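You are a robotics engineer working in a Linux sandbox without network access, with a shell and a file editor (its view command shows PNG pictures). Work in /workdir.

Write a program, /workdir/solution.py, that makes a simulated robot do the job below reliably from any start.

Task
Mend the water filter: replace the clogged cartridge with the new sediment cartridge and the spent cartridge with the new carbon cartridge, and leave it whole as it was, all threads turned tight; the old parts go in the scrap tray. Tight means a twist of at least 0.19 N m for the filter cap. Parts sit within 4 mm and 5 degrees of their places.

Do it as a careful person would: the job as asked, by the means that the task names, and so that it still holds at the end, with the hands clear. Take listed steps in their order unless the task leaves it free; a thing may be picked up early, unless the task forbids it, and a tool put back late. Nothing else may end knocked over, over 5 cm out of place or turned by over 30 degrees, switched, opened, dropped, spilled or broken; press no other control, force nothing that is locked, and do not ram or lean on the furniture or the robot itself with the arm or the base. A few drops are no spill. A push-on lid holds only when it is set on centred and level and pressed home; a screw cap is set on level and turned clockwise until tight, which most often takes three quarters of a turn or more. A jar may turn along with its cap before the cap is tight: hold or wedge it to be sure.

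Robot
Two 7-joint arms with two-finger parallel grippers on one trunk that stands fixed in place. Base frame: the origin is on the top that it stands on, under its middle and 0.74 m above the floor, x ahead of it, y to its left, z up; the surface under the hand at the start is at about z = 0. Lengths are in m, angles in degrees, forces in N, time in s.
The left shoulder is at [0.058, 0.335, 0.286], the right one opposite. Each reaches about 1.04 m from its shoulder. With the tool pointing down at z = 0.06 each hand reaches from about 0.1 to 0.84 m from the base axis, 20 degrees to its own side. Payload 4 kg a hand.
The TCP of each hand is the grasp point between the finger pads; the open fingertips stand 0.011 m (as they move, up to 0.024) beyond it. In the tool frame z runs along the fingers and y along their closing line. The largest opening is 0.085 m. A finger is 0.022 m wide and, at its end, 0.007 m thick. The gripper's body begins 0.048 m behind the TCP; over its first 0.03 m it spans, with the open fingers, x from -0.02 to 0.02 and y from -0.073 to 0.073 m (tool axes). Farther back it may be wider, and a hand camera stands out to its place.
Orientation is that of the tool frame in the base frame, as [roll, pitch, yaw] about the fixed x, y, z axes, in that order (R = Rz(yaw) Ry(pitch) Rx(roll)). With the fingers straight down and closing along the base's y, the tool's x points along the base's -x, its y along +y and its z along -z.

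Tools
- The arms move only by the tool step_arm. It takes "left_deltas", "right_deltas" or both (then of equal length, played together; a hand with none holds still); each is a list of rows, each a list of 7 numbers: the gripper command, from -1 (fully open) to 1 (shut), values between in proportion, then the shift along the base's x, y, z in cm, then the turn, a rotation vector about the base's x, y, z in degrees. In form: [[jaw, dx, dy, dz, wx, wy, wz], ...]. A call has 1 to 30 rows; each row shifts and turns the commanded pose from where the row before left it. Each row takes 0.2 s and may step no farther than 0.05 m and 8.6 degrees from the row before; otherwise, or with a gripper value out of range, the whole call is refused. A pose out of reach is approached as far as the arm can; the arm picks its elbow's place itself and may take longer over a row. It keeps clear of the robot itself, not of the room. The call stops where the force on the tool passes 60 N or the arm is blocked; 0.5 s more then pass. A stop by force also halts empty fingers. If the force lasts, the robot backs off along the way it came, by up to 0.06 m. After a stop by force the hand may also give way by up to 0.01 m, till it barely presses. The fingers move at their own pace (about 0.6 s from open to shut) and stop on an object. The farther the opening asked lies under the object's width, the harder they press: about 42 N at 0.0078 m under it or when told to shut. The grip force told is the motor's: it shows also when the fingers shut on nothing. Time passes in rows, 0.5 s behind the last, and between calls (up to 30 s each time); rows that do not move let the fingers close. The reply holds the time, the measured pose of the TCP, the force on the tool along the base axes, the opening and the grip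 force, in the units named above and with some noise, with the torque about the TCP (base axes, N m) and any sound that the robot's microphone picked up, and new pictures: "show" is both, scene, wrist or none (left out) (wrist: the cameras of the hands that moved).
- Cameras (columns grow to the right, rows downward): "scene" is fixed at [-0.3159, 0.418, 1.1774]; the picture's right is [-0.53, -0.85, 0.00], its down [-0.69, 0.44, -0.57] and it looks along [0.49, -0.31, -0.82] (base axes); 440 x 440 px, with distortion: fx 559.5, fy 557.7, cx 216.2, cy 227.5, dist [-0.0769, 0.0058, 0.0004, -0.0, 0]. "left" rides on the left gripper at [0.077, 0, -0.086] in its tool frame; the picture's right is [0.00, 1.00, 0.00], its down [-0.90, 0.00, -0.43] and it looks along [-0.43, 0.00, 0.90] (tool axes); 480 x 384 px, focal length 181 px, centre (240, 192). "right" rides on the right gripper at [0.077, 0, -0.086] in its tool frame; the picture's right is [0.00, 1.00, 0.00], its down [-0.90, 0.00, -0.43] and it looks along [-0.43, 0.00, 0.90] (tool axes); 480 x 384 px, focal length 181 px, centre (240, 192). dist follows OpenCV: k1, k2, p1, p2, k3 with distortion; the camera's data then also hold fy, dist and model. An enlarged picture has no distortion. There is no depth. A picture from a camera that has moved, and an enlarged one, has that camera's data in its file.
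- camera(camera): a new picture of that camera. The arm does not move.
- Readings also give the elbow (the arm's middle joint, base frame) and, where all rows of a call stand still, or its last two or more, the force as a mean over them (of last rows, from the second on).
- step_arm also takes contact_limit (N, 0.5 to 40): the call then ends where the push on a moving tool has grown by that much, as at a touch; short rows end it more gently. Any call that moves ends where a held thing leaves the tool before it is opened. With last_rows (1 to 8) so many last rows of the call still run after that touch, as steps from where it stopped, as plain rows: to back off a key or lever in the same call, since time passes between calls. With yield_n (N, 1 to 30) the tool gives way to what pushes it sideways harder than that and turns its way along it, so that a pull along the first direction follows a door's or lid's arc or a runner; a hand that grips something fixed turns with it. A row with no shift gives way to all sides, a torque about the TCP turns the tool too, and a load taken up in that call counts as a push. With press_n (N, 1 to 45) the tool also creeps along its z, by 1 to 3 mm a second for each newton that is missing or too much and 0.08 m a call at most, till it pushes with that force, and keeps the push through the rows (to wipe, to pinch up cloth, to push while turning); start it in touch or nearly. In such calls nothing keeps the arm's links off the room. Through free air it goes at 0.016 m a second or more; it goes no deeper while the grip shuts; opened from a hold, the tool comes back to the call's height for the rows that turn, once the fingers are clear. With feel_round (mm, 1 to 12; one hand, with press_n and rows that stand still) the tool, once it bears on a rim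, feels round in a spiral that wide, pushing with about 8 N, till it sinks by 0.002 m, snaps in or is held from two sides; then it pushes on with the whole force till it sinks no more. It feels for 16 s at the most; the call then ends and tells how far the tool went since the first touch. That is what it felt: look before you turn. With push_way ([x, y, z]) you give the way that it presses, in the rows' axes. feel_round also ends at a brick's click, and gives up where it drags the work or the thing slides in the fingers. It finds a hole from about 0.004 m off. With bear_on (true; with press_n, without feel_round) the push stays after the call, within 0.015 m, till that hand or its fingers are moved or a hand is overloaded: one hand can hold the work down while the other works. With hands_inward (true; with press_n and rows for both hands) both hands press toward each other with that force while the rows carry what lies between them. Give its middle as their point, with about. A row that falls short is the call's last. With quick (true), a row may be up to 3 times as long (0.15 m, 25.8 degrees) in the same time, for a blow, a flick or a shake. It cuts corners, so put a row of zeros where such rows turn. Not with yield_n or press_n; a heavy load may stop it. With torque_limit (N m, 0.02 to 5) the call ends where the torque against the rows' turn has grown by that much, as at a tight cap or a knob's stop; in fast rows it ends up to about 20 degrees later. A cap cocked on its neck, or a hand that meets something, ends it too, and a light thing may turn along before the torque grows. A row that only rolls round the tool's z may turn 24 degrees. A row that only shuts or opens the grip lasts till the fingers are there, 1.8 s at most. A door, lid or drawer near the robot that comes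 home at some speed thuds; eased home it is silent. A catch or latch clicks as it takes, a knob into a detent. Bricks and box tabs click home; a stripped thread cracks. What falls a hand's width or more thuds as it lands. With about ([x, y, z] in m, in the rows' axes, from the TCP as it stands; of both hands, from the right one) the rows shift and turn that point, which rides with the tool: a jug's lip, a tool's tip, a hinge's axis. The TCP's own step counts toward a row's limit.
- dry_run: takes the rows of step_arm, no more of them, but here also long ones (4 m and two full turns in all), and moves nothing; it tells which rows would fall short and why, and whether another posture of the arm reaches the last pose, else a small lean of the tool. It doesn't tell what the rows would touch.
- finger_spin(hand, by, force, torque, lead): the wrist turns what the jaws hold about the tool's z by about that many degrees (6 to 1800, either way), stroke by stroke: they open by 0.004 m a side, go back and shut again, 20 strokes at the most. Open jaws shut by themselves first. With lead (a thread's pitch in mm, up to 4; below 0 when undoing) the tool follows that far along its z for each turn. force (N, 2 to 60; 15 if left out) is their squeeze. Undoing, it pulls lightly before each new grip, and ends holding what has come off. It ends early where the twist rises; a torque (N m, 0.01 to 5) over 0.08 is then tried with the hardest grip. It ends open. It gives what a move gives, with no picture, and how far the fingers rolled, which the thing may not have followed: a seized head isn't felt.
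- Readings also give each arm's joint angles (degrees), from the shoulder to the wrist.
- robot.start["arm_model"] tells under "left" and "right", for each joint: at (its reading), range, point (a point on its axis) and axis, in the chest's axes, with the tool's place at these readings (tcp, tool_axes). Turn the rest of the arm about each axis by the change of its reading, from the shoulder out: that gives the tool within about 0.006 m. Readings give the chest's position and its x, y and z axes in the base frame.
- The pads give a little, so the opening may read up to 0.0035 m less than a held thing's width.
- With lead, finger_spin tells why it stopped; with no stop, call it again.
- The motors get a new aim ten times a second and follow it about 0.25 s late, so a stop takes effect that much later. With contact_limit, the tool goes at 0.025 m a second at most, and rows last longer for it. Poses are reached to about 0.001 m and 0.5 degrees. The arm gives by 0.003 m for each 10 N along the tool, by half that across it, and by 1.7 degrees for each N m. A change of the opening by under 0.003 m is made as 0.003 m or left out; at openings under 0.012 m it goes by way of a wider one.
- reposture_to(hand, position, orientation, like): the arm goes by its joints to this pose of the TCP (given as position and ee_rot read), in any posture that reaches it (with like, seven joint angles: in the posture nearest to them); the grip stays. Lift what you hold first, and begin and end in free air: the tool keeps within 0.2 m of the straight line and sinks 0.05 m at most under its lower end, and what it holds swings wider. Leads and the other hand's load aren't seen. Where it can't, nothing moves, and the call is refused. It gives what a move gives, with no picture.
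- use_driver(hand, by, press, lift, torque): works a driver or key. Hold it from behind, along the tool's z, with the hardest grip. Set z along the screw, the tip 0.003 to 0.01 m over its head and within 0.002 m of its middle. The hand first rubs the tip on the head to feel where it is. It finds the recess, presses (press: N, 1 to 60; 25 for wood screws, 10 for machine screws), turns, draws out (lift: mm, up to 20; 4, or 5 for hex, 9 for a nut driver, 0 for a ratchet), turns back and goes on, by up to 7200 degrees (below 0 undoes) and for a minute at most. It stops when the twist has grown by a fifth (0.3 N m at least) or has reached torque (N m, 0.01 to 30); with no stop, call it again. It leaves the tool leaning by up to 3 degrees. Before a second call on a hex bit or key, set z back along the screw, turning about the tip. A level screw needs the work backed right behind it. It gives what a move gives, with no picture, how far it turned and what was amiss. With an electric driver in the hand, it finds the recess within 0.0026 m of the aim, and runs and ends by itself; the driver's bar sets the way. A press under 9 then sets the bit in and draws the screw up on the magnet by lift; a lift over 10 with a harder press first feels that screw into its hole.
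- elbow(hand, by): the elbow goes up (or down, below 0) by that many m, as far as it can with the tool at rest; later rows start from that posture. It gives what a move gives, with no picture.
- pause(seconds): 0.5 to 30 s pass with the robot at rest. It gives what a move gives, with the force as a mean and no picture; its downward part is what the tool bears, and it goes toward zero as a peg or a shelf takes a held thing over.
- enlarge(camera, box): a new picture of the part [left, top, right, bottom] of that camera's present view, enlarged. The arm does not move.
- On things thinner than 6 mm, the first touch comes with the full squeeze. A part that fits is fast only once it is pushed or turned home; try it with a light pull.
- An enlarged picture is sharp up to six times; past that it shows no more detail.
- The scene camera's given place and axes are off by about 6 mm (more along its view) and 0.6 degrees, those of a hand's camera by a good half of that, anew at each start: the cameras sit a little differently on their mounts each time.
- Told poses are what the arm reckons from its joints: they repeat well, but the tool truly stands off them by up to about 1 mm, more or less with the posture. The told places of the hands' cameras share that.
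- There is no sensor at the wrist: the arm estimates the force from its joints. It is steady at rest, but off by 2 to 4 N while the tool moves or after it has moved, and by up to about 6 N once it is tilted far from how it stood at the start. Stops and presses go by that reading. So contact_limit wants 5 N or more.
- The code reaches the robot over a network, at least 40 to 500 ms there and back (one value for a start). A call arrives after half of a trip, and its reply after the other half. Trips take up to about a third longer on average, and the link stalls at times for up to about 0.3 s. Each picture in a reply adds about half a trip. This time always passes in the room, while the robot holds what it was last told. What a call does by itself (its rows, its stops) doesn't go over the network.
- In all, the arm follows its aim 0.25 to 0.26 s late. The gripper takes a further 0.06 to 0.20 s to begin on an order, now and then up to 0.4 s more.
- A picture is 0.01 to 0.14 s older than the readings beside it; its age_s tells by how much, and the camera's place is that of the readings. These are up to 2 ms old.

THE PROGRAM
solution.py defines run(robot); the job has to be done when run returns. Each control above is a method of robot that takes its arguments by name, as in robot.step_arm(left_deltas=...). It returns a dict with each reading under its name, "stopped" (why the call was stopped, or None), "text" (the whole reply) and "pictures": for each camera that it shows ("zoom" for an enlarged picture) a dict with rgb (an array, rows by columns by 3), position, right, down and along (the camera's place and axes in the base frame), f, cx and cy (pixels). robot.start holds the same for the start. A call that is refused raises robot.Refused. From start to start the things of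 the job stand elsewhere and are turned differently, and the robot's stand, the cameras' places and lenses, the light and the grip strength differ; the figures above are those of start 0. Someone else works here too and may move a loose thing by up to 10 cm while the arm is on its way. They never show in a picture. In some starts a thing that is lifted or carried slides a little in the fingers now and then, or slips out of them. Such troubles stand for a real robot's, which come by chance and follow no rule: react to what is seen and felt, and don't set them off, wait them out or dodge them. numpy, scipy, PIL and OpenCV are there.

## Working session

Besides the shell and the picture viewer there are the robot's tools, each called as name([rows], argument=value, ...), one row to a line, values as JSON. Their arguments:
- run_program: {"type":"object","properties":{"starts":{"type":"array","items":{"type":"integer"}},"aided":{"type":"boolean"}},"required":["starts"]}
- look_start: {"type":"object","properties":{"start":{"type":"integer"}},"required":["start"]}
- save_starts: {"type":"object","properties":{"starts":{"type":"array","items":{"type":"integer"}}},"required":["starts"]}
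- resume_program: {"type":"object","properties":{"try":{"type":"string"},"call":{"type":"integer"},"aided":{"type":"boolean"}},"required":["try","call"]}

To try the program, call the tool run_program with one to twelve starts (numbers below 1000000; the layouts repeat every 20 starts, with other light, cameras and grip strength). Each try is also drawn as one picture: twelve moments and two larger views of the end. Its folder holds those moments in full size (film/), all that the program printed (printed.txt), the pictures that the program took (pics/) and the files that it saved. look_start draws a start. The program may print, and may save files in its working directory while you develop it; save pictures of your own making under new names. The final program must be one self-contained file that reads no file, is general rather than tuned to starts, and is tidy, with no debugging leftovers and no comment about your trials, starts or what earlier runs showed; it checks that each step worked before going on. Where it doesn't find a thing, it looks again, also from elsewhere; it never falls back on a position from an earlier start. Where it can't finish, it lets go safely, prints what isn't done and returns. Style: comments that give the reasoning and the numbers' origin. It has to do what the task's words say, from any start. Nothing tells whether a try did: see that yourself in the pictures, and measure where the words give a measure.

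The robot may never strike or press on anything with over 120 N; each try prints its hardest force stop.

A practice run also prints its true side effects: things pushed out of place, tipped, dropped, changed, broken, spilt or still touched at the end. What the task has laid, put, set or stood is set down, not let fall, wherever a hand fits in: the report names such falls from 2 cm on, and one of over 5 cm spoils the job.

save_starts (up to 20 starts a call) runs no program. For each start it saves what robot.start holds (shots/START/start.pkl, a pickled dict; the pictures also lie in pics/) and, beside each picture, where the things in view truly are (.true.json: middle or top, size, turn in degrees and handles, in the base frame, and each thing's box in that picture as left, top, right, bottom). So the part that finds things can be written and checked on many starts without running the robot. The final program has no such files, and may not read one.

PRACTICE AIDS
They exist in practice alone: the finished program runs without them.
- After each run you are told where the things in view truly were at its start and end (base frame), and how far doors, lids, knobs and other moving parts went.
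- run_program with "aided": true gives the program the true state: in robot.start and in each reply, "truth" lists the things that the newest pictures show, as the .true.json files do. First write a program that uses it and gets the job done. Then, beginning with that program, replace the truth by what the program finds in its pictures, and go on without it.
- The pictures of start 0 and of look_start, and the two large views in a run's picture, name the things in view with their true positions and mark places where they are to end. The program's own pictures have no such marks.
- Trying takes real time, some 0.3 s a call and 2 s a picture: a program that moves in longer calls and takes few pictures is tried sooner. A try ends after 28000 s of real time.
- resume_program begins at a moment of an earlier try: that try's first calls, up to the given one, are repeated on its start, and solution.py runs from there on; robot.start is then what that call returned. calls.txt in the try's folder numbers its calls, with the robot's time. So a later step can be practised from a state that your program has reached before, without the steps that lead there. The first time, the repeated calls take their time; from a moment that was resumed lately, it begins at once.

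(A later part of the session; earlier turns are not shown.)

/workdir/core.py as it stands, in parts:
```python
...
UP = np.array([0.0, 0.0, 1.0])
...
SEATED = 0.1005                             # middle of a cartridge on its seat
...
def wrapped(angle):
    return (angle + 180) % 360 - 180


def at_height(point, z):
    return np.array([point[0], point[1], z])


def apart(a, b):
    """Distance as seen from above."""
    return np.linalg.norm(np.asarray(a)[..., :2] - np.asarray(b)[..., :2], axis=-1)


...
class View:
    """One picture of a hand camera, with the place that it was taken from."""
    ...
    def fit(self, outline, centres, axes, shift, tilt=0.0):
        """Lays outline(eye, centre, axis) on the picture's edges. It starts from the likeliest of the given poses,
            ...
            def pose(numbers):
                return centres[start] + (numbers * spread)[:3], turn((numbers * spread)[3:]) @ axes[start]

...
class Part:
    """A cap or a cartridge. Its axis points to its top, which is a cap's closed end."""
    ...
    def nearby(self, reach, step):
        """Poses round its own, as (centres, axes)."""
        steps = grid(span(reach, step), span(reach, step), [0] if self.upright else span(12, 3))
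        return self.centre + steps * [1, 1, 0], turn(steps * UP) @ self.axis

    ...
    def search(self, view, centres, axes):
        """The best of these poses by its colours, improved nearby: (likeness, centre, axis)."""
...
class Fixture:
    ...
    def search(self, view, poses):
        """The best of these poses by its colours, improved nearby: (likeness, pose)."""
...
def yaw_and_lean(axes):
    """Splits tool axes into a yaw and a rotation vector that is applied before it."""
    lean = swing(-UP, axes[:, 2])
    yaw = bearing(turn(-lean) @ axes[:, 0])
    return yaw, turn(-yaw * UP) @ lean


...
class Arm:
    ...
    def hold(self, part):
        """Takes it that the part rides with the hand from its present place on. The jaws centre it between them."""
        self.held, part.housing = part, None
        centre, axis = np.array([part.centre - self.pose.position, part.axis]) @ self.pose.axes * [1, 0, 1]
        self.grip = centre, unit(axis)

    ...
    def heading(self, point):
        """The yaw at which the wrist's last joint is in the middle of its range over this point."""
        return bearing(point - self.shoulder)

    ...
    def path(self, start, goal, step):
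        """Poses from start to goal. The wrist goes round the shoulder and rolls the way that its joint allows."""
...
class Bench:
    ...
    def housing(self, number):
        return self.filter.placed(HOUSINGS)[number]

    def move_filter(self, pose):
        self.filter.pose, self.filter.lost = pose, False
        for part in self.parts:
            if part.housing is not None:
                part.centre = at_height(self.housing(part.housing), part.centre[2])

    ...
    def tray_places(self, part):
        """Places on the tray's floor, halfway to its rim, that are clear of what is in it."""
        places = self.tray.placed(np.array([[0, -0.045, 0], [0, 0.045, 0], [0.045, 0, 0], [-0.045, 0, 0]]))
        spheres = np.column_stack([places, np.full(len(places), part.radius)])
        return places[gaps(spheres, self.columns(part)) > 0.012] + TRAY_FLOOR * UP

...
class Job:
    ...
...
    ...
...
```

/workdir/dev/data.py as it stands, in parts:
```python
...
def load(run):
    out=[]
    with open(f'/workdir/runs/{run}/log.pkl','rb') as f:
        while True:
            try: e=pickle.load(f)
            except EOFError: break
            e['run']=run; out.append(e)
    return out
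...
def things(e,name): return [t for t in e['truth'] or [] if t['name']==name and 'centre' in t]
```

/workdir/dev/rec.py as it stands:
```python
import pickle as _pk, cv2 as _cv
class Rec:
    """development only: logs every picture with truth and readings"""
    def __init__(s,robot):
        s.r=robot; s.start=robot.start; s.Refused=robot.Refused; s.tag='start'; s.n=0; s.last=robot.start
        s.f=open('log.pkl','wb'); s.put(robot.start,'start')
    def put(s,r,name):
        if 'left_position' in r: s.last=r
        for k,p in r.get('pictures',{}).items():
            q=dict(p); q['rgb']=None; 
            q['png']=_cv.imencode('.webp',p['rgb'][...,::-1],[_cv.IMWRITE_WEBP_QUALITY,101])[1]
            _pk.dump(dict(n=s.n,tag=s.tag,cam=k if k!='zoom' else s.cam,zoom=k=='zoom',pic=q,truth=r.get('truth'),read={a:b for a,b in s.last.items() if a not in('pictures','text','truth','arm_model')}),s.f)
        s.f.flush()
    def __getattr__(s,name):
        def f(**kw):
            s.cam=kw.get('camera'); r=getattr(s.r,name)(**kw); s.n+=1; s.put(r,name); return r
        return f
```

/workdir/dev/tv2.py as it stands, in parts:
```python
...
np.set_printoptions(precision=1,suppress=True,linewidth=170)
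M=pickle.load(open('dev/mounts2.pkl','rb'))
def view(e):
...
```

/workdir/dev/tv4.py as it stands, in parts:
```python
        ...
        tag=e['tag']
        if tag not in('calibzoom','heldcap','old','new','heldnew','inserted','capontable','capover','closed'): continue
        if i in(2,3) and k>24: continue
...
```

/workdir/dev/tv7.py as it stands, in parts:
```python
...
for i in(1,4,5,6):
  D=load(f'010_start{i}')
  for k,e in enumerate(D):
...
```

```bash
    def update(self, view, held=()):
        """Takes from a wide picture whatever it tells."""
        for fixture in self.fixtures:
            view.cover(np.vstack([self.columns(fixture), ROBOT]), 0.004)
            self.track_fixture(fixture, view)
        for part in self.parts:
            # A cartridge seen through a housing must not pass for a loose one, so the filter has to be known.
            if part.housing is None and part not in held and not self.filter.lost:
                view.cover(np.vstack([self.columns(part), ROBOT]), 0.008)
                self.track_part(part, view)
        view.cover(np.vstack([self.columns(), ROBOT]), 0.008)
        wood, seen = view.share(('wood',), self.cells[:, None])
        self.bare[seen > 0] = wood[seen > 0] > 0

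    def track_fixture(self, fixture, view):
        """In the right place the likeness is over 0.8, and it drops by 0.3 for each centimetre."""
        present = 0 if fixture.lost else fixture.likeness(view, fixture.pose)
        if not present < 0.8:
            return
        places = self.cells if fixture.lost else self.cells[apart(self.cells, fixture.pose) < MOVED]
        likeness, pose = fixture.search(view, (places[:, None] + np.outer(fixture.turns, UP)).reshape(-1, 3))
        if likeness > max(present + 0.15, 0.65):
            fixture.pose, fixture.lost = pose, False
            if fixture is self.filter:
                self.move_filter(pose)

    def track_part(self, part, view):
        """In the right place the likeness is over 0.7. An old cartridge shows too little colour from above."""
        present = 0 if part.lost else part.likeness(view, part.centre, part.axis)
        if not present < 0.75 or part in self.old and not part.lost:
            return
        places = table(0.008)
        if not part.lost:
            places = places[apart(places, part.centre) < MOVED]
        # What is not ringed by wood or tray lies beyond the table.
        places = places[view.share(('wood', 'red'), ring(places[:, None], UP, part.radius + 0.012, 8)[0])[0] > 0.3]
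        if not len(places):
            return
        if not self.tray.lost:
            places[self.in_tray(places), 2] = TRAY_FLOOR
        found = [part.search(view, places + part.half * UP, UP)]
        if part.centre is not None and present < 0.3:
            # It may have fallen. Seen aslant, standing and lying look alike, and standing is the likelier.
            ways = turn(np.outer(range(0, 180, 15), UP)) @ [1.0, 0, 0]
            likeness, centre, axis = part.search(view, np.repeat(places + part.radius * UP, len(ways), 0),
                                                 np.tile(ways, (len(places), 1)))
            found.append((likeness - 0.1, centre, axis))
        likeness, centre, axis = max(found, key=lambda result: result[0])
        if likeness > max(present + 0.15, 0.6):
            part.centre, part.axis, part.lost = centre, axis, False


E
cat > src/d_job.py <<'E'
# --------------------------------------------------------------------------------------------------------------- job

GOOD_FIT = 0.62         # a part that is there has edges under 0.7 of its outline or more
STROKE = 282            # twelve rows of 23.5 degrees, within the wrist's range
CAP_CLEAR = 0.072       # an opening that leaves 7 mm on each side of a cap
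TIGHT = 0.4             # N m: twice the twist asked for, as the wrist's estimate of it is rough
LOOKOUT = 0.38          # a height over everything; a picture from there takes in 0.45 by 1.1 m
VIEWPOINTS = [(0.28, 0.15), (0.28, -0.15), (0.35, 0.42), (0.35, -0.42), (0.55, 0.2), (0.55, -0.2), (0.18, 0.0)]
TURNS = [0] + [side * angle for angle in range(20, 121, 20) for side in (1, -1)]    # of the wrist, the least first


def carrying_height(part):
    """The TCP's height at which the fingers and their load pass over the housings."""
    return 0.32 if part and not part.is_cap else 0.24


def grasp_pose(part, axes):
    """A cap is taken just over its middle, a cartridge by the end that stands out of a housing. What lies is taken
    a little further in, and high enough for the fingers to clear the table."""
    if part.upright:
        return Pose(part.centre + (0.006 if part.is_cap else part.half - 0.002) * UP, axes)
    point = part.centre - (part.half - 0.012) * np.sign(part.axis @ axes[:, 2]) * part.axis
    return Pose(point + max(0, FINGER_REACH + 0.002 - part.radius) * UP, axes)


class Job:
    def __init__(self, robot):
        self.robot = robot
        self.bench = Bench()
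        self.arms = [Arm(robot, 'left'), Arm(robot, 'right')]
        self.searches = 0
        self.homes = [0, 1]     # the housings of the clogged and of the spent cartridge

    # Getting about

    def nearest_arms(self, *points):
        return sorted(self.arms, key=lambda arm: sum(apart(point, arm.shoulder) for point in points))

    def go(self, arm, goal):
        """Straight up, across at the lowest height that clears everything by 2 cm, and straight down."""
        columns = self.bench.columns(arm.held)
        lowest = max(carrying_height(arm.held), arm.aim.position[2], goal.position[2])
        for height in np.arange(lowest, 0.5, 0.03):
            start, end = level_with(arm.aim, height), level_with(goal, height)
            if not len(columns) or min(gaps(arm.spheres(pose), columns).min() for pose in arm.path(start, end, 0.03)) > 0.02:
                break
        else:
            raise Trouble(f'the {arm.side} arm has no free way')
        arm.move(start)
        arm.move(end, step=0.03 if arm.held else 0.045)
        arm.move(goal)

    def park(self, arm):
        """Out to its own side, with the elbow up and so out of the other arm's way."""
        if not arm.parked:
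            place = np.array([0.3, 0.58 * arm.sign, LOOKOUT])
            self.go(arm, Pose(place, tool_axes(arm.heading(place))))
            arm.command('elbow', by=0.2)
            arm.parked = True

    def travel(self, arm, goal):
        for other in self.arms:
            if other is not arm:
                self.park(other)
        self.go(arm, goal)

    def choose(self, arm, poses, part):
        """The first of these poses at which the hand has 2 cm of room, or else the one with the most. The arm has
        to reach it from above. The housing that the hand works at is no obstacle."""
        columns = np.vstack([self.bench.columns(part), ROBOT])
        best, most = None, 0.003
        for pose in poses:
            if arm.reaches(pose) and arm.reaches(level_with(pose, carrying_height(part))):
                worked_at = (apart(columns, pose.position) < 0.02) & (columns[:, 2] == COLLAR_RADIUS)
                room = gaps(hand_spheres(pose, WIDE_OPEN), columns[~worked_at]).min()
                if room > 0.02:
                    return pose
                if room > most:
                    best, most = pose, room
        return best

    # Looking

    def look(self, arm):
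        view = arm.view()
        self.bench.update(view, [other.held for other in self.arms])
        return view

    def look_round(self, things, first=()):
        """From one viewpoint after another, till these things are seen. Each search begins with another turn of
        the camera, so that a wrong find is not made twice."""
        yaws = np.roll([0, 70, -70], self.searches)
        self.searches += 1
        for yaw, place in [(yaw, place) for yaw in yaws for place in [*first, *VIEWPOINTS]]:
            if not any(thing.lost for thing in things):
                return
            pose = Pose(at_height(place, LOOKOUT), tool_axes(yaw))
            for arm in self.nearest_arms(place):
                if arm.reaches(pose):
                    self.travel(arm, pose)
                    self.look(arm)
                    break

    def find(self, thing):
        """Makes sure that its place is known."""
        if isinstance(thing, Part) and thing.lost and thing.centre is not None:
            self.bench.guess_fall(thing)
        if isinstance(thing, Part) and thing.housing is not None:
            self.find(self.bench.filter)
            if thing.lost:
                self.hover(thing)
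        elif thing.lost:
            last = thing.centre if isinstance(thing, Part) else thing.pose
            self.look_round([thing], [] if last is None else [last])
            if thing.lost:
                raise Trouble(f'the {thing.name} is not to be seen')

    def sight(self, arm, part, rise=0.0003):
        """Measures a part that the hand is over. Its height is known to about `rise`. Returns the height seen."""
        expected = part.centre
        wide = self.look(arm)
        if apart(part.centre, expected) > 0.025:
            raise Trouble(f'the {part.name} is not where it was')
        zoom = arm.enlarge(wide, part.surround(0.018))
        housed = part.housing is not None
        quality, centre, axis = zoom.fit(part.top_outline if housed and not part.is_cap else part.outline,
                                         *part.nearby(0.014, 0.002), (0.002, 0.002, rise), 0 if part.upright else 2)
        if quality < GOOD_FIT:
            if housed and not part.lost:
                self.bench.filter.lost = True
            else:
                part.housing, part.lost = None, True
                part.centre = at_height(part.centre + 0.01 * housed, part.half)
            raise Trouble(f'the {part.name} is not where it was')
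        # A cartridge has play in its housing, a cap has next to none.
        if housed and (part.is_cap or apart(centre, self.bench.housing(part.housing)) > 0.004):
            self.bench.fix_housing(part.housing, centre)
        part.centre, part.lost = at_height(centre, part.centre[2]), False
        part.axis = UP if part.upright else unit(at_height(axis, 0))
        return centre[2]

    def check_grip(self, arm, zoom):
        """Measures whether the held part has slid or swung between the pads. The jaws leave it no other way."""
        part, (across, closing, _) = arm.held, arm.pose.axes.T
        steps = grid(np.arange(-0.024, 0.01, 0.0015), span(0.003, 0.0015), span(9, 1.5))
        swings = turn(steps[:, 2:] * closing)
        centres = arm.pose.position + swings @ (part.centre - arm.pose.position)
        axes = swings @ part.axis
        quality, centre, axis = zoom.fit(part.outline, centres + steps[:, :1] * axes + steps[:, 1:2] * across, axes,
                                         (0.002,) * 3, 2)
        # Less than 2.5 mm and 3 degrees is within what the picture can tell.
        swung = np.linalg.norm(swing(part.axis, axis)) > 3
        if quality > GOOD_FIT and (swung or np.linalg.norm(centre - part.centre) > 0.0025):
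            part.centre, part.axis = centre, axis if swung else part.axis
            arm.hold(part)

    def sight_mouth(self, arm, number, zoom):
        """Measures an open housing past the held part and the cartridge that may stand out of it."""
        foot = self.bench.housing(number)
        inside = [[*foot[:2], CARTRIDGE_RADIUS, NECK_TOP, SEATED_TOP]] if arm.held.is_cap else []
        zoom.cover(np.vstack([arm.held.columns(), *inside]), 0.0015)
        feet = foot + grid(span(0.01, 0.001), span(0.01, 0.001), [0])
        quality, foot, _ = zoom.fit(mouth_outline, feet, UP, (0.002, 0.002, 0.0002))
        if quality < 0.45:      # clear plastic has faint edges
            self.bench.filter.lost = True
            raise Trouble('the housing is not where it was')
        self.bench.fix_housing(number, foot)

    # Taking and putting

    def hover(self, part, destination=None, turned=0):
        """Brings a hand over the part, turned as it will take it, and measures the part. Returns the arm.

        A hand leans only where the part is too near its shoulder. One that lies is taken at 45 degrees, so that the
        hand leans as much the other way once it is upright."""
        arms = self.nearest_arms(part.centre, part.centre if destination is None else destination)
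        if destination is not None:
            arms.sort(key=lambda arm: not self.serves(arm, destination))
        for arm in arms:
            if not part.upright:
                ways = [(bearing(part.axis) + end, -45) for end in (0, 180)]
            elif turned:
                ways = [(arm.heading(part.centre), 0)]
            else:
                ways = [(arm.heading(part.centre) + by, lean) for lean in (0, 10, 20, 30) for by in TURNS]
            grasp = self.choose(arm, [grasp_pose(part, tool_axes(*way)) for way in ways], part)
            if grasp:
                # At 0.19 the fingers are over anything that stands on the table.
                place = at_height(grasp.position, max(grasp.position[2] + 0.06, 0.19))
                self.travel(arm, Pose(place, turn(turned * UP) @ grasp.axes))
                self.sight(arm, part)
                return arm
        raise Trouble(f'no hand can get at the {part.name}')

    @staticmethod
    def serves(arm, place):
        return all(arm.reaches(Pose(at_height(place, z), tool_axes(arm.heading(place)))) for z in (0.16, 0.32))

    def reach_for(self, part, destination=None, turned=0):
        """Brings open fingers round the part. It is measured again there, as it may have been moved meanwhile."""
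        arm = self.hover(part, destination, turned)
        grasp = grasp_pose(part, arm.aim.axes if part.upright else tool_axes(
            bearing(part.axis * np.sign(part.axis @ arm.aim.axes[:, 2])), -45))
        arm.move(level_with(grasp, arm.aim.position[2]))
        arm.move(raised(grasp, 0.045))
        if arm.feel(-0.045, step=0.005):
            raise Trouble(f'the fingers met something on their way to the {part.name}')
        self.sight(arm, part)
        grasp = grasp_pose(part, grasp.axes)
        if apart(grasp.position, arm.aim.position) > 0.008:
            raise Trouble(f'the {part.name} is not where it was')
        arm.move(grasp)
        return arm

    def squeeze(self, arm, part):
        arm.open_to(0)
        if not arm.grips(part):
            raise Trouble(f'the fingers missed the {part.name}')

    def pick(self, part, destination):
        self.find(part)
        arm = self.reach_for(part, destination)
        self.squeeze(arm, part)
        if not part.upright:
            part.axis = -np.sign(part.axis @ arm.pose.axes[:, 2]) * part.axis     # the end in the hand is its top
        housing = part.housing
        arm.hold(part)
        # The filter weighs about 15 N, so less than that tells whether a cartridge comes out by itself.
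        if housing is not None and arm.feel(0.006, limit=12, step=0.003):
            arm.held, part.housing = None, housing
            raise Trouble(f'the {part.name} is stuck')
        arm.move(level_with(arm.aim, carrying_height(part)), step=0.025)
        return arm

    def fetch(self, part, destination):
        """Ends with the part upright in a hand that can take it to the destination. Where the first grasp is no
        good for that, the part is stood on the table and taken again."""
        for _ in range(3):
            arm = self.pick(part, destination)
            if part.upright and self.serves(arm, destination):
                return arm
            self.set_aside(arm, destination)
        raise Trouble(f'the {part.name} cannot be brought to its place')

    def carry(self, arm, centres):
        """Brings the held part upright over the first of these places for its middle that the hand can get at."""
        axes = arm.righted()
        for centre in centres:
            yaw = arm.heading(centre) - bearing(axes[:, 0])
            pose = self.choose(arm, [arm.placing(centre, turn((yaw + by) * UP) @ axes) for by in TURNS], arm.held)
            if pose:
                self.travel(arm, level_with(pose, carrying_height(arm.held)))
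                return centre
        raise Trouble(f'there is no place for the {arm.held.name}')

    def lower(self, arm, centre, clear):
        """Lowers the held part till it touches, slowly from `clear` over its place. Returns how much too high it is."""
        pose = arm.placing(centre, arm.righted())
        arm.move(level_with(pose, arm.aim.position[2]))
        arm.move(raised(pose, clear))
        if not arm.feel(-clear - 0.008, step=0.005 if clear > 0.1 else 0.003):
            raise Trouble(f'the {arm.held.name} did not come to rest')
        return arm.held.centre[2] - centre[2]

    def release(self, arm, height, housing=None):
        """Lets go of a part that rests with its middle at this height, and sees from above that it has stayed."""
        part, arm.held = arm.held, None
        part.centre, part.axis, part.housing = at_height(part.centre, height), UP, housing
        part.lost = True
        arm.open_to(WIDE_OPEN)
        arm.move(level_with(arm.aim, max(arm.aim.position[2] + 0.06, 0.19)))
        part.lost = housing is not None
        self.sight(arm, part)

    def set_down(self, arm, places, ground):
        """Stands the held part on the first of places() that still shows the ground's colour from above."""
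        part = arm.held
        for _ in range(4):
            centre = self.carry(arm, places() + part.half * UP)
            wide = self.look(arm)
            wide.cover(part.columns(), 0.004)
            share, seen = wide.share((ground,), disc(centre - part.half * UP, part.radius + 0.012))
            if share > 0.9 and seen > 0.2 and np.any(apart(places(), centre) < 0.012):
                self.check_grip(arm, arm.enlarge(wide, part.surround(0.015)))
                # It may still slide in the fingers, by 25 mm at the most.
                self.lower(arm, centre, 0.03)
                self.release(arm, centre[2])
                return
        raise Trouble(f'there is no free place for the {part.name}')

    def set_aside(self, arm, near=None):
        near = arm.aim.position if near is None else near
        self.set_down(arm, lambda: self.bench.free_places(arm.held, near), 'wood')

    def seat(self, part, number):
        """Puts a cartridge into a housing or a cap onto it."""
        self.find(self.bench.filter)
        arm = self.fetch(part, self.bench.housing(number))
        # How high its middle is to be, what it passes first, and how much higher it may stop: a cartridge that
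        # has slid up in the fingers sinks home by itself, but a cap 3 mm too high is on the neck's rim.
        height, first, slack = (CAP_SET_ON, SEATED_TOP, 0.003) if part.is_cap else (SEATED, NECK_TOP, 0.015)
        for _ in range(4):
            centre = self.carry(arm, [at_height(self.bench.housing(number), height)])
            wide = self.look(arm)
            if apart(self.bench.housing(number), centre) > 0.01:
                continue
            mouth = ring(at_height(centre, COLLAR_TOP), UP, COLLAR_RADIUS + 0.015, 12)[0]
            zoom = arm.enlarge(wide, np.vstack([part.surround(0.01), mouth]))
            self.check_grip(arm, zoom)
            self.sight_mouth(arm, number, zoom)
            if self.lower(arm, at_height(self.bench.housing(number), height), first + part.half - height + 0.02) < slack:
                self.release(arm, height, number)
                return
        raise Trouble(f'the {part.name} does not go into its place')

    # Threads

    def unscrew(self, cap):
        """Ends with the cap in a hand, which follows the thread's rise so as not to lift the filter."""
        arm = self.reach_for(cap, turned=-STROKE / 2)
        housing, rise = cap.housing, PITCH * STROKE / 360
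        for _ in range(8):
            self.squeeze(arm, cap)
            if arm.roll(STROKE, rise):
                raise Trouble(f'the {cap.name} does not turn')
            cap.centre = cap.centre + rise * UP
            if cap.centre[2] > CAP_SET_ON:
                arm.hold(cap)
                if not arm.feel(0.004, limit=7, step=0.002):    # a light pull, half the filter's weight
                    arm.move(raised(arm.aim, 0.045), step=0.01)
                    return arm
                arm.held, cap.housing, cap.centre = None, housing, at_height(cap.centre, CAP_SET_ON)
            self.turn_back(arm, cap, -STROKE)
        raise Trouble(f'the {cap.name} does not come off')

    @staticmethod
    def turn_back(arm, cap, angle):
        arm.open_to(CAP_CLEAR)
        if arm.roll(angle, grasp_pose(cap, arm.aim.axes).position[2] - arm.aim.position[2]):
            raise Trouble(f'the hand cannot turn round the {cap.name}')

    def screw_down(self, cap):
        """Long strokes under a light press bring it to 100 degrees short of home, short ones from there to tight."""
        arm = self.reach_for(cap, turned=STROKE / 2)
        left = (cap.centre[2] - CAP_HOME) / PITCH * 360 - 100
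        while left > 0:
            angle = min(left, STROKE)
            self.squeeze(arm, cap)
            # The wrist's estimate wanders by 0.25 N m in a fast turn, so the limit is well over that.
            stopped = arm.roll(-angle, press_n=5, torque_limit=0.7)
            cap.centre, left = cap.centre - PITCH * angle / 360 * UP, 0 if stopped else left - angle
            if left:
                self.turn_back(arm, cap, angle)
        for _ in range(4):
            stopped = arm.command('finger_spin', by=300, force=15, torque=TIGHT, lead=1000 * PITCH)['stopped'] or ''
            if 'rose to the torque' in stopped:
                break
        else:
            raise Trouble(f'the {cap.name} does not get tight')
        arm.open_to(WIDE_OPEN)
        arm.move(raised(arm.aim, 0.06))
        cap.centre = at_height(cap.centre, CAP_HOME)
        # A cap that is cocked on its thread gets tight too, but 9 mm too high.
        height = self.sight(arm, cap, rise=0.004)
        if height > CAP_HOME + 0.004:
            cap.centre = at_height(cap.centre, min(height, CAP_SET_ON))
            self.set_aside(self.unscrew(cap))
            raise Trouble(f'the {cap.name} was tight before it was home')

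    # The steps. Each goes on from whatever state it finds.

    def survey(self):
        bench = self.bench
        for arm in self.arms:
            bench.update(View(self.robot.start['pictures'][arm.side], arm.mount, arm.opening))
        self.look_round(bench.fixtures + bench.new)
        for thing in [bench.filter, bench.tray] + bench.new:
            self.find(thing)

    def calibrate(self, arm):
        """The camera's told place is off by more than the parts' play. Seen from three sides and two heights, a
        closed cap has to stay in one place, and that gives the camera's true one."""
        self.find(self.bench.filter)
        cap = min(self.bench.caps, key=lambda cap: (not self.serves(arm, cap.centre), apart(cap.centre, arm.shoulder)))
        arm.mount, sightings = np.zeros(6), []
        for turned, height in ((100, 0.33), (-20, 0.21), (-140, 0.21)):
            self.travel(arm, Pose(at_height(cap.centre, height), tool_axes(arm.heading(cap.centre) + turned)))
            wide = self.look(arm)
            wide.cover(ROBOT, 0)
            self.bench.fix_housing(cap.housing, cap.search(wide, *cap.nearby(0.03, 0.004))[1])
            zoom = arm.enlarge(wide, cap.surround(0.015))
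            quality, centre, _ = zoom.fit(cap.outline, *cap.nearby(0.006, 0.001), (0.004, 0.004, 0.006))
            if quality < GOOD_FIT:
                self.bench.filter.lost = True
                raise Trouble(f'the {cap.name} is not where it was')
            sightings.append((zoom, centre))
        arm.mount, place = camera_mount(sightings)
        self.bench.fix_housing(cap.housing, place)

    def take_off(self, cap):
        self.find(cap)
        if cap.housing is not None:
            self.set_aside(self.unscrew(cap))

    def tell_apart(self):
        """The clogged cartridge is brown and the spent one olive: the redder top is the clogged one's."""
        redness = []
        for part in self.bench.old:
            self.find(part)
            view = self.hover(part, self.bench.tray.pose).view()
            top = ring(at_height(part.centre, SEATED_TOP), UP, (HOLE_RADIUS + CARTRIDGE_RADIUS) / 2, 24)[0]
            redness.append(np.median(view.sample(view.tints(), view.project(top))[0][:, 0]))
        if abs(redness[0] - redness[1]) < 0.1:      # they differ by about 0.26
            raise Trouble('the old cartridges look alike')
        if redness[0] < redness[1]:
            clogged, spent = self.bench.old
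            clogged.housing, spent.housing, clogged.centre, spent.centre = 1, 0, spent.centre, clogged.centre
            self.homes.reverse()

    def scrap(self, part):
        bench = self.bench
        self.find(bench.tray)
        self.find(part)
        if part.housing is not None or not bench.in_tray(part.centre):
            self.set_down(self.fetch(part, bench.tray.pose), lambda: bench.tray_places(part), 'red')

    def put_in(self, part):
        number = self.homes[self.bench.new.index(part)]
        self.find(part)
        if part.housing != number:
            self.seat(part, number)

    def put_on(self, cap):
        number = self.bench.caps.index(cap)
        self.find(cap)
        if cap.housing != number:
            self.seat(cap, number)
        self.screw_down(cap)

    def inspect(self):
        """The old cartridges are the only loose things left, and so the only ones that may have gone astray."""
        for part in self.bench.old:
            self.find(part)
            self.hover(part)
            self.scrap(part)

    def clear_away(self):
        for arm in self.arms:
            self.park(arm)

    def steps(self):
        bench = self.bench
        return [('find the things', self.survey),
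                *((f'calibrate the {arm.side} camera', partial(self.calibrate, arm)) for arm in self.arms[::-1]),
                *((f'take off the {cap.name}', partial(self.take_off, cap)) for cap in bench.caps),
                ('tell the old cartridges apart', self.tell_apart),
                *((f'scrap the {part.name}', partial(self.scrap, part)) for part in bench.old),
                *((f'put in the {part.name}', partial(self.put_in, part)) for part in bench.new),
                *((f'screw on the {cap.name}', partial(self.put_on, cap)) for cap in bench.caps),
                ('check the scrap tray', self.inspect),
                ('take the hands away', self.clear_away)]

    def back_off(self):
        """After trouble: ends with both hands empty, open and over the things."""
        for arm in self.arms:
            if arm.held:
                self.set_aside(arm)
            elif not arm.parked:
                arm.open_to(WIDE_OPEN)
                arm.move(level_with(arm.aim, max(arm.aim.position[2], carrying_height(None))))

    def attempt(self, name, step, tries=8):
        for count in range(tries):
            try:
                if count:
                    self.back_off()
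                step()
                return True
            except (Trouble, self.robot.Refused) as trouble:
                print(f'Trying to {name}: {trouble}.')
        return False


def camera_mount(sightings):
    """The camera's shift and turn, and the cap's place, that best explain where views without them saw a closed cap."""
    def misses(numbers):
        # The mount is off by about 4 mm and 0.4 degrees. A fit is good to 0.4 mm across its view and 1.5 mm along it.
        result = [numbers[:6] / np.repeat([0.004, 0.4], 3)]
        for view, centre in sightings:
            seen = (centre - view.eye) @ view.axes
            miss = ((at_height(numbers[6:], CAP_HOME) - view.eye) @ view.axes - numbers[:3]) @ turn(numbers[3:6]) - seen
            along = dot(miss, unit(seen))
            result += [(miss - along * unit(seen)) / 0.0004, along / 0.0015]
        return np.concatenate(result)

    best = least_squares(misses, np.append(np.zeros(6), sightings[-1][1][:2]), x_scale='jac')
    if best.cost > 15:      # half the sum of squares; it is about 4 if nothing has moved
        raise Trouble('the filter has moved between the pictures')
    return best.x[:6], best.x[6:]


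def run(robot):
    job = Job(robot)
    steps = job.steps()
    for done, (name, step) in enumerate(steps):
        if not job.attempt(name, step):
            job.attempt('let go', job.back_off, 3)
            job.attempt('take the hands away', job.clear_away, 2)
            print('Not done: ' + ', '.join(name for name, _ in steps[done:]) + '.')
            return
    print('The filter is mended.')
E
sed -i 's/^from collections import namedtuple$/from collections import namedtuple\nfrom functools import partial/' src/a_vision.py
cat > dev/trace.py <<'E'

# ---- development only
import time as _time, traceback as _tb
np.set_printoptions(precision=4, suppress=True, linewidth=200)
_run = run
_T = open('trace.txt', 'w') if __name__ != 'offline' else None
def _log(*a):
    print(*a, file=_T); _T.flush()
def _mm(v): return np.round(np.asarray(v) * 1000, 1).tolist()
def _truth(rec, part):
    name = 'filter cap' if part.is_cap else part.name
    ts = [t for t in (rec.truth or []) if t['name'] == name and 'centre' in t]
    if not ts or part.centre is None: return ''
    t = min(ts, key=lambda t: np.linalg.norm(np.array(t['centre']) - part.centre))
    return 'err %s tilt %s' % (_mm(part.centre - t['centre']), t.get('tilt'))
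def run(robot):
    rec = Rec(robot); rec.truth = robot.start.get('truth')
    def now(): return '%6.1f #%d' % (rec.last['time_s'], rec.n)
    put = rec.put
    def put2(r, name):
        put(r, name)
        if r.get('truth') and name == 'camera': rec.truth = r['truth']
        if name not in ('camera', 'enlarge'):
            ex = {k: r[k] for k in ('heard', 'fingers rolled') if k in r}
            s = rec.side
            _log(now(), '    ', name, s[0], r[s + '_position'], r[s + '_ee_rot'], 'F', r[s + '_wrist_force'], 'Tz', r[s + '_ft_torque'][2], 'op', r[s + '_opening'], np.round(r[s + '_joint angles']).astype(int).tolist(), (r['stopped'] or '')[:150], ex or '')
            if 'heard' in r: print(now(), 'heard', r['heard'])
    rec.put = put2
    def wrap(cls, name, show=None):
        f = getattr(cls, name)
        def g(self, *a, **k):
            desc = ' '.join(getattr(x, 'name', None) or getattr(x, 'side', None) or '' for x in a)
            if cls is Job: _log(now(), name, desc); rec.tag = name + ' ' + desc
            r = f(self, *a, **k)
            if show: _log(now(), '  ->', name, desc, show(self, r, *a))
            return r
        setattr(cls, name, g)
    for n in 'park look_round hover reach_for pick carry release set_down seat unscrew screw_down back_off tell_apart'.split(): wrap(Job, n)
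    wrap(Job, 'calibrate', lambda s, r, arm: arm.mount * [1000, 1000, 1000, 1, 1, 1])
    wrap(Job, 'sight', lambda s, r, arm, p: '%s z %.1f %s' % (_mm(p.centre), r * 1000, _truth(rec, p)))
    wrap(Job, 'check_grip', lambda s, r, arm, z: '%s %s %s' % (_mm(arm.grip[0]), arm.grip[1], _truth(rec, arm.held)))
    wrap(Job, 'sight_mouth', lambda s, r, arm, n, z: _mm(s.bench.housing(n)))
    wrap(Job, 'lower', lambda s, r, *a: _mm(r))
    wrap(View, 'fit', lambda s, r, *a: 'q %.2f %s %s' % (r[0], _mm(r[1]), r[2]))
    upd = Bench.update
    def update(self, view, held=()):
        things = self.fixtures + self.parts
        def state(t): return (t.lost, None if getattr(t, 'pose', getattr(t, 'centre', None)) is None else tuple(getattr(t, 'pose', getattr(t, 'centre', None))))
        before = [state(t) for t in things]; t0 = _time.process_time(); upd(self, view, held)
        for t, b in zip(things, before):
            if state(t) != b and getattr(t, 'housing', None) is None:
                _log(now(), '  TRACK', t.name, np.array(b[1]) if b[1] else None, '->', np.array(state(t)[1]), (t.axis, _truth(rec, t)) if isinstance(t, Part) else '', 'cpu %.1f' % (_time.process_time() - t0))
    Bench.update = update
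    for n in ('follow', 'command'):
        def mk(f):
            def g(self, *a, **k):
                rec.side = self.side
                return f(self, *a, **k)
            return g
        setattr(Arm, n, mk(getattr(Arm, n)))
    att = Job.attempt
    def attempt(self, name, step, *a):
        _log(now(), '=====', name)
        def step2():
            try: step()
            except Trouble as t: _log(now(), '!!!!! TROUBLE', t); print(now(), end=' '); raise
        return att(self, name, step2, *a)
    Job.attempt = attempt
    try: _run(rec)
    except Exception: print(_tb.format_exc()[-1500:])
    print('end', now())
E
cat > build.sh <<'E'
#!/bin/bash
# ./build.sh        -> final solution.py ;  ./build.sh dev -> with recorder and trace
cd /workdir
cat src/a_vision.py src/b_arm.py src/c_bench.py src/d_job.py > core.py
if [ "$1" = dev ]; then cat core.py dev/rec.py dev/trace.py > solution.py; else cp core.py solution.py; fi
python -m py_compile solution.py && wc -l core.py
E
chmod +x build.sh; tail -c 50 src/a_vision.py | od -c | tail -3; tail -c 20 src/b_arm.py | od -c; ./build.sh dev; python -m pyflakes core.py 2>&1 | head
```

```text
0000040   e   (   -   6   0   ,       7   0   ,       1   0   )   )  \n
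0000060  \n  \n
0000062
0000000   n   t   ,       s   e   l   f   .   o   p   e   n   i   n   g
0000020   )  \n  \n  \n
0000024
1299 core.py
python3.13: No module named pyflakes
```

```bash
cd /workdir && wc -l src/*.py core.py solution.py
cat > dev/o1.py <<'E'
import sys; sys.path[:0]=['.','dev']
from core import *; from data import *
import pickle,time
np.set_printoptions(precision=2,suppress=True,linewidth=170)
M=pickle.load(open('dev/mounts2.pkl','rb')); rng=np.random.default_rng(0)
for i in range(1,7):
  D=load(f'010_start{i}')
  for cam in('left','right'):
    E=[e for e in D if e['tag']=='calibzoom' and e['cam']==cam]
    k=D.index(E[0]); c0=np.array(min(things(D[k-1],'filter cap'),key=lambda t:abs(t['centre'][1]-E[0]['read'][cam+'_position'][1]))['centre'])
    cap=Part('cap',('blue',)); cap.housing=0; S=[]; o=''; t0=time.time()
    for e in E:
        w=View(pic(D[D.index(e)-1]),np.zeros(6),.085); z=View(pic(e),np.zeros(6),.085)
        cap.centre=c0+[*rng.uniform(-.02,.02,2),0]
        l,cap.centre,_=cap.search(w,*cap.nearby(.03,.004))
        q,c,_=z.fit(cap.outline,*cap.nearby(.006,.001),(.004,.004,.006)); S.append((z,c)); o+=' l%.2f q%.2f %s'%(l,q,(c-c0)*1000)
    m0=M[E[0]['run'],cam]*[1,1,1,57.3,57.3,57.3]
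    try:
        m,p=camera_mount(S); print(i,cam[0],o,'| dm',(m-m0)*[1000,1000,1000,1,1,1],'place',(p-c0[:2])*1000,'%.1fs'%(time.time()-t0))
    except Trouble as t: print(i,cam[0],o,t)
E
python dev/o1.py
```

```text
   417 src/a_vision.py
   240 src/b_arm.py
   131 src/c_bench.py
   511 src/d_job.py
  1299 core.py
  1387 solution.py
  3985 total
1 l  l0.88 q0.88 [-4.46 -2.94 -4.24] l0.91 q0.94 [-0.67  5.04 -4.15] l0.96 q0.88 [ 4.47 -2.2  -4.15] | dm [ 0.43 -0.23  0.26 -0.08 -0.14 -0.01] place [-0.19 -0.03] 1.7s
1 r  l0.96 q0.85 [ 4.68 -0.32 -0.46] l0.96 q0.93 [-1.97 -3.58 -0.95] l0.98 q0.94 [-1.45  3.35 -0.82] | dm [-0.51 -0.    0.16 -0.    0.18  0.16] place [ 0.41 -0.2 ] 1.3s
2 l  l0.91 q0.88 [0.81 1.42 3.45] l1.00 q0.93 [ 1.85 -1.7   3.36] l0.98 q0.93 [-1.29 -0.3   3.8 ] | dm [ 0.63 -0.94 -0.19 -0.31 -0.22 -0.2 ] place [ 0.58 -0.18] 1.2s
2 r  l0.95 q0.89 [-0.69  0.31 -0.32] l0.91 q0.92 [-0.01  0.32 -0.7 ] l1.00 q0.90 [-0.26 -0.5  -0.72] | dm [-0.45 -0.18  0.04 -0.06  0.15  0.25] place [-0.3   0.01] 1.3s
3 l  l0.84 q0.89 [ 0.33 -0.87 -8.71] l0.89 q0.89 [-0.75  1.07 -8.78] l0.89 q0.91 [ 1.38  0.79 -8.58] | dm [ 0.18 -0.04  0.36 -0.01 -0.05  0.19] place [0.3  0.29] 1.7s
3 r  l0.96 q0.86 [-2.81  2.46  6.25] l0.93 q0.91 [2.22 0.33 6.29] l0.96 q0.92 [-1.96 -3.27  6.14] | dm [-0.82  0.09 -0.35  0.04  0.28  0.2 ] place [-0.89 -0.21] 1.7s
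4 l  l0.91 q0.89 [ 1.09  2.02 -3.95] l1.00 q0.94 [ 0.91 -0.9  -3.85] l0.95 q0.92 [-0.99  0.09 -3.5 ] | dm [ 0.91  0.93  0.07  0.3  -0.3  -0.02] place [0.32 0.3 ] 1.8s
4 r  l0.98 q0.90 [-4.24 -1.13 -2.54] l0.86 q0.92 [-0.01  4.16 -3.04] l1.00 q0.94 [ 2.55 -1.9  -2.97] | dm [ 0.16 -0.01  0.13  0.01 -0.06 -0.11] place [-0.48  0.36] 1.4s
5 l  l0.88 q0.89 [-1.57  2.41  1.77] l0.95 q0.94 [ 3.1  -0.47  1.48] l1.00 q0.91 [-2.01 -3.2   1.87] | dm [-0.39  0.18 -0.08  0.05  0.12  0.1 ] place [-0.12 -0.48] 1.3s
5 r  l0.96 q0.89 [-0.13  0.22 -0.25] l0.96 q0.94 [ 1.24  1.47 -0.49] l0.98 q0.94 [ 1.35 -0.69 -0.39] | dm [-0.39 -0.59  0.02 -0.19  0.12 -0.08] place [0.81 0.36] 1.2s
6 l  l0.89 q0.89 [-0.04  3.83  2.25] l1.00 q0.94 [ 3.59 -1.61  2.  ] l0.98 q0.92 [-3.01 -2.07  2.15] | dm [ 0.3  -0.15 -0.1  -0.05 -0.11  0.05] place [0.2  0.01] 1.2s
6 r  l0.98 q0.89 [-0.11  5.7   1.49] l0.95 q0.92 [ 5.26 -3.06  1.34] l1.00 q0.93 [-5.41 -3.75  1.19] | dm [ 0.25 -0.94 -0.13 -0.3  -0.07  0.29] place [-0.14 -0.42] 1.4s
```

```bash
cd /workdir && cat > dev/o2.py <<'E'
import sys; sys.path[:0]=['.','dev']
from core import *
import pickle,time,json,glob,types
np.set_printoptions(precision=3,suppress=True,linewidth=170)
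def truth(i):
    T={}
    for f in glob.glob(f'/workdir/shots/{i}/pics/*.true.json'):
        for t in json.load(open(f))['things']:
            if 'centre' in t: T[t['name']]=t
    return T
for i in range(20):
    s=pickle.load(open(f'shots/{i}/start.pkl','rb')); T=truth(i); job=Job(types.SimpleNamespace(start=s)); b=job.bench; t0=time.time()
    for arm in job.arms: b.update(View(s['pictures'][arm.side],arm.mount,arm.opening))
    o='%2d z %.2f %.2f %.1fs '%(i,s['left_position'][2],s['right_position'][2],time.time()-t0)
    for f,n,off in zip(b.fixtures,('water filter','scrap tray','leaflet'),([.028,.009],[0,0],[0,0])):
        o+=f.name[0]+(' -- ' if f.lost else ' %2.0f '%(1000*apart(f.pose[:2]+off,T[n]['centre'])))
        p=np.array([*(np.array(T[n]['centre'][:2])-off),T[n]['yaw']+90]); f.pose,f.lost=p,False
    b.move_filter(b.filter.pose)
    for p in b.new:
        o+=p.name[0]+(' -- ' if p.lost else ' %2.0f '%(1000*apart(p.centre,T[p.name]['centre'])))
        p.centre,p.lost=np.array(T[p.name]['centre']),False
    job.sight=lambda *a:None
    def travel(arm,goal): job.last=arm,goal; arm.aim=arm.pose=goal
    job.travel=travel
    for k,p in list(enumerate(b.new))+list(enumerate(b.old)):
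        try:
            arm=job.hover(p,b.housing(k) if p in b.new else b.tray.pose); y,l=yaw_and_lean(job.last[1].axes)
            o+='| %s %s t%4.0f l%2.0f '%(p.name[:2],arm.side[0],wrapped(y-arm.heading(p.centre)),l[1])
            h=p.housing; arm.pose=grasp_pose(p,arm.aim.axes); arm.hold(p)
            c=job.carry(arm,[at_height(b.housing(k),SEATED)] if p in b.new else b.tray_places(p)+p.half*UP); y,l=yaw_and_lean(job.last[1].axes); o+='>%4.0f '%wrapped(y-arm.heading(c))
            arm.held=None; p.housing=k
        except Trouble as t: o+='| '+str(t); arm.held=None
    print(o)
E
python dev/o2.py
```

```text
 0 z 0.32 0.33 0.6s f 699 t -- l  4 s -- c 19 | se l t   0 l10 >   0 | ca l t   0 l 0 >   0 | cl r t   0 l 0 >   0 | sp r t   0 l 0 >   0 
 1 z 0.36 0.33 0.5s f 12 t  6 l  2 s  7 c 16 | se l t   0 l 0 >   0 | ca l t   0 l 0 >   0 | cl r t   0 l 0 >   0 | sp r t   0 l 0 >   0 
 2 z 0.36 0.39 0.4s f 10 t  2 l  4 s  4 c  6 | se l t   0 l 0 >   0 | ca l t   0 l 0 >   0 | cl r t   0 l 0 >   0 | sp r t   0 l 0 >   0 
 3 z 0.39 0.41 0.4s f 10 t  9 l  6 s 11 c  7 | se l t   0 l 0 >   0 | ca l t   0 l 0 >   0 | cl r t   0 l 0 >   0 | sp r t   0 l 0 >   0 
 4 z 0.39 0.34 0.5s f  3 t  5 l  5 s  4 c  7 | se l t   0 l20 >  20 | ca r t -20 l 0 >   0 | cl r t   0 l 0 >   0 | sp r t   0 l 0 >   0 
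 5 z 0.34 0.32 0.5s f 323 t -- l  6 s  6 c -- | se l t   0 l 0 >   0 | ca l t   0 l10 >   0 | cl r t   0 l 0 >   0 | sp r t   0 l 0 >   0 
 6 z 0.41 0.33 0.5s f  7 t 10 l  5 s  9 c 896 | se l t   0 l 0 >   0 | ca l t   0 l 0 >   0 | cl r t   0 l 0 >   0 | sp r t   0 l 0 >   0 
 7 z 0.39 0.41 0.4s f  7 t  1 l  3 s  4 c  4 | se l t   0 l 0 >   0 | ca l t   0 l 0 >   0 | cl r t   0 l 0 >   0 | sp r t   0 l 0 >   0 
 8 z 0.39 0.34 0.5s f  4 t  2 l 12 s  5 c  3 | se l t   0 l 0 >   0 | ca l t   0 l20 >  40 | cl r t   0 l 0 >   0 | sp r t   0 l 0 >   0 
 9 z 0.40 0.35 0.5s f  4 t  3 l  4 s  1 c  6 | se l t   0 l10 >   0 | ca l t   0 l 0 >   0 | cl r t   0 l 0 >   0 | sp r t   0 l 0 >   0 
10 z 0.35 0.33 0.5s f  4 t  1 l  2 s -- c  3 | se r t   0 l 0 >   0 | ca r t 120 l20 >   0 | cl r t   0 l 0 >   0 | sp r t   0 l 0 >   0 
11 z 0.35 0.40 0.4s f  2 t  4 l  5 s  3 c  8 | se l t   0 l 0 >   0 | ca l t   0 l 0 >   0 | cl r t   0 l 0 >   0 | sp r t   0 l 0 >   0 
12 z 0.33 0.38 0.6s f 344 t  4 l 10 s 396 c  0 | se l t   0 l30 >   0 | ca l t   0 l 0 >   0 | cl r t   0 l 0 >   0 | sp r t   0 l 0 >   0 
13 z 0.37 0.33 0.4s f 12 t  1 l  1 s 11 c  3 | se l t   0 l 0 >   0 | ca l t   0 l 0 >   0 | cl r t   0 l 0 >   0 | sp r t   0 l 0 >   0 
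14 z 0.33 0.37 0.5s f  3 t  3 l  2 s  2 c -- | se l t   0 l 0 >   0 | ca l t  40 l10 >   0 | cl r t   0 l 0 >   0 | sp r t   0 l 0 >   0 
15 z 0.40 0.33 0.5s f  5 t 11 l  2 s  1 c  6 | se l t   0 l10 >   0 | ca l t   0 l 0 >   0 | cl r t   0 l 0 >   0 | sp r t   0 l 0 >   0 
16 z 0.41 0.33 0.4s f 12 t  6 l  4 s  6 c 14 | se l t   0 l 0 >   0 | ca l t   0 l 0 >   0 | cl r t   0 l 0 >   0 | sp r t   0 l 0 >   0 
17 z 0.33 0.31 0.5s f  7 t  4 l  7 s -- c -- | se l t   0 l20 >   0 | ca l t   0 l 0 >   0 | cl r t   0 l 0 >   0 | sp r t   0 l 0 >   0 
18 z 0.36 0.29 0.6s f  5 t  9 l  5 s  3 c  6 | se l t   0 l10 >   0 | ca l t   0 l 0 >   0 | cl r t   0 l 0 >   0 | sp r t   0 l 0 >   0 
19 z 0.34 0.36 0.4s f  5 t  2 l 14 s  6 c  5 | se l t   0 l 0 >   0 | ca l t   0 l 0 >   0 | cl r t   0 l 0 >   0 | sp r t   0 l 0 >   0 
```

run_program(starts=[0,12], aided=true)

```text
start 0: the program ran to its end; ended at 56 s after 36 calls; force stops 0; side effects: none; picture: runs/012_start0/film.png
truly, at the start (base frame, m): sediment cartridge middle [0.251, 0.265, 0.063], turned 91.0 degrees; carbon cartridge middle [0.332, 0.221, 0.063], turned 120.0 degrees; filter cap middle [0.255, 0.058, 0.146], turned -90.0 degrees; filter cap middle [0.255, -0.058, 0.146], turned -90.0 degrees; clogged cartridge middle [0.255, 0.058, 0.101], turned -90.0 degrees; spent cartridge middle [0.255, -0.058, 0.101], turned -90.0 degrees; scrap tray top [0.245, -0.29, 0.004], turned -90.0 degrees; leaflet middle [0.545, 0.035, 0.133], turned -85.0 degrees; water filter middle [0.283, 0.009, 0.068], turned -90.0 degrees; scrap tray middle [0.245, -0.29, 0.018], turned -90.0 degrees
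truly, at the end (base frame, m): sediment cartridge middle [0.251, 0.265, 0.063], turned 91.0 degrees; carbon cartridge middle [0.332, 0.221, 0.063], turned 120.0 degrees; filter cap middle [0.255, 0.058, 0.146], turned -90.0 degrees; filter cap middle [0.255, -0.058, 0.146], turned -90.0 degrees; clogged cartridge middle [0.255, 0.058, 0.101], turned -90.0 degrees; spent cartridge middle [0.255, -0.058, 0.101], turned -90.0 degrees; scrap tray top [0.245, -0.29, 0.004], turned -90.0 degrees
  25.6 #9 Trying to calibrate the right camera: the right arm was stopped: stopped in row 20 (right hand): the arm was blocked (hand on something outside); the commanded pose is now the measured one.
  31.9 #13 Trying to calibrate the right camera: the right arm did not reach its goal.
  34.6 #16 Trying to calibrate the right camera: the right arm did not reach its goal.
  37.3 #19 Trying to calibrate the right camera: the right arm did not reach its goal.
  39.8 #22 Trying to calibrate the right camera: the right arm did not reach its goal.
  42.4 #25 Trying to calibrate the right camera: the right arm did not reach its goal.
  44.9 #28 Trying to calibrate the right camera: the right arm did not reach its goal.
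  47.4 #31 Trying to calibrate the right camera: the right arm did not reach its goal.
Not done: calibrate the right camera, calibrate the left camera, take off the first cap, take off the second cap, tell the old cartridges apart, scrap the clogged cartridge, scrap the spent cartridge, put in the sediment cartridge, put in the carbon cartridge, screw on the first cap, screw on the second cap, check the scrap tray, take the hands away.
end   56.3 #36

start 12: the program ran to its end; ended at 43 s after 31 calls; force stops 0; side effects: none; picture: runs/012_start12/film.png
truly, at the start (base frame, m): sediment cartridge middle [0.087, 0.223, 0.063], turned -79.0 degrees; carbon cartridge middle [0.352, 0.245, 0.063], turned 42.0 degrees; filter cap middle [0.305, 0.108, 0.146], turned -90.0 degrees; filter cap middle [0.305, -0.008, 0.146], turned -90.0 degrees; clogged cartridge middle [0.305, 0.108, 0.101], turned -90.0 degrees; spent cartridge middle [0.305, -0.008, 0.101], turned -90.0 degrees; scrap tray top [0.295, -0.24, 0.004], turned -90.0 degrees; leaflet middle [0.562, 0.109, 0.133], turned -100.0 degrees; water filter middle [0.333, 0.059, 0.068], turned -90.0 degrees; scrap tray middle [0.295, -0.24, 0.018], turned -90.0 degrees
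truly, at the end (base frame, m): sediment cartridge middle [0.087, 0.223, 0.063], turned -79.0 degrees; carbon cartridge middle [0.352, 0.245, 0.063], turned 42.0 degrees; filter cap middle [0.305, 0.108, 0.146], turned -90.0 degrees; filter cap middle [0.305, -0.008, 0.146], turned -90.0 degrees; clogged cartridge middle [0.305, 0.108, 0.101], turned -90.0 degrees; spent cartridge middle [0.305, -0.008, 0.101], turned -90.0 degrees; scrap tray top [0.295, -0.24, 0.004], turned -90.0 degrees
  10.7 #5 Trying to calibrate the right camera: the right arm did not reach its goal.
  13.7 #8 Trying to calibrate the right camera: the right arm did not reach its goal.
  16.6 #11 Trying to calibrate the right camera: the right arm did not reach its goal.
  19.6 #14 Trying to calibrate the right camera: the right arm did not reach its goal.
  22.6 #17 Trying to calibrate the right camera: the right arm did not reach its goal.
  25.6 #20 Trying to calibrate the right camera: the right arm did not reach its goal.
  28.6 #23 Trying to calibrate the right camera: the right arm did not reach its goal.
  31.6 #26 Trying to calibrate the right camera: the right arm did not reach its goal.
Not done: calibrate the right camera, calibrate the left camera, take off the first cap, take off the second cap, tell the old cartridges apart, scrap the clogged cartridge, scrap the spent cartridge, put in the sediment cartridge, put in the carbon cartridge, screw on the first cap, screw on the second cap, check the scrap tray, take the hands away.
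end   42.6 #31
```

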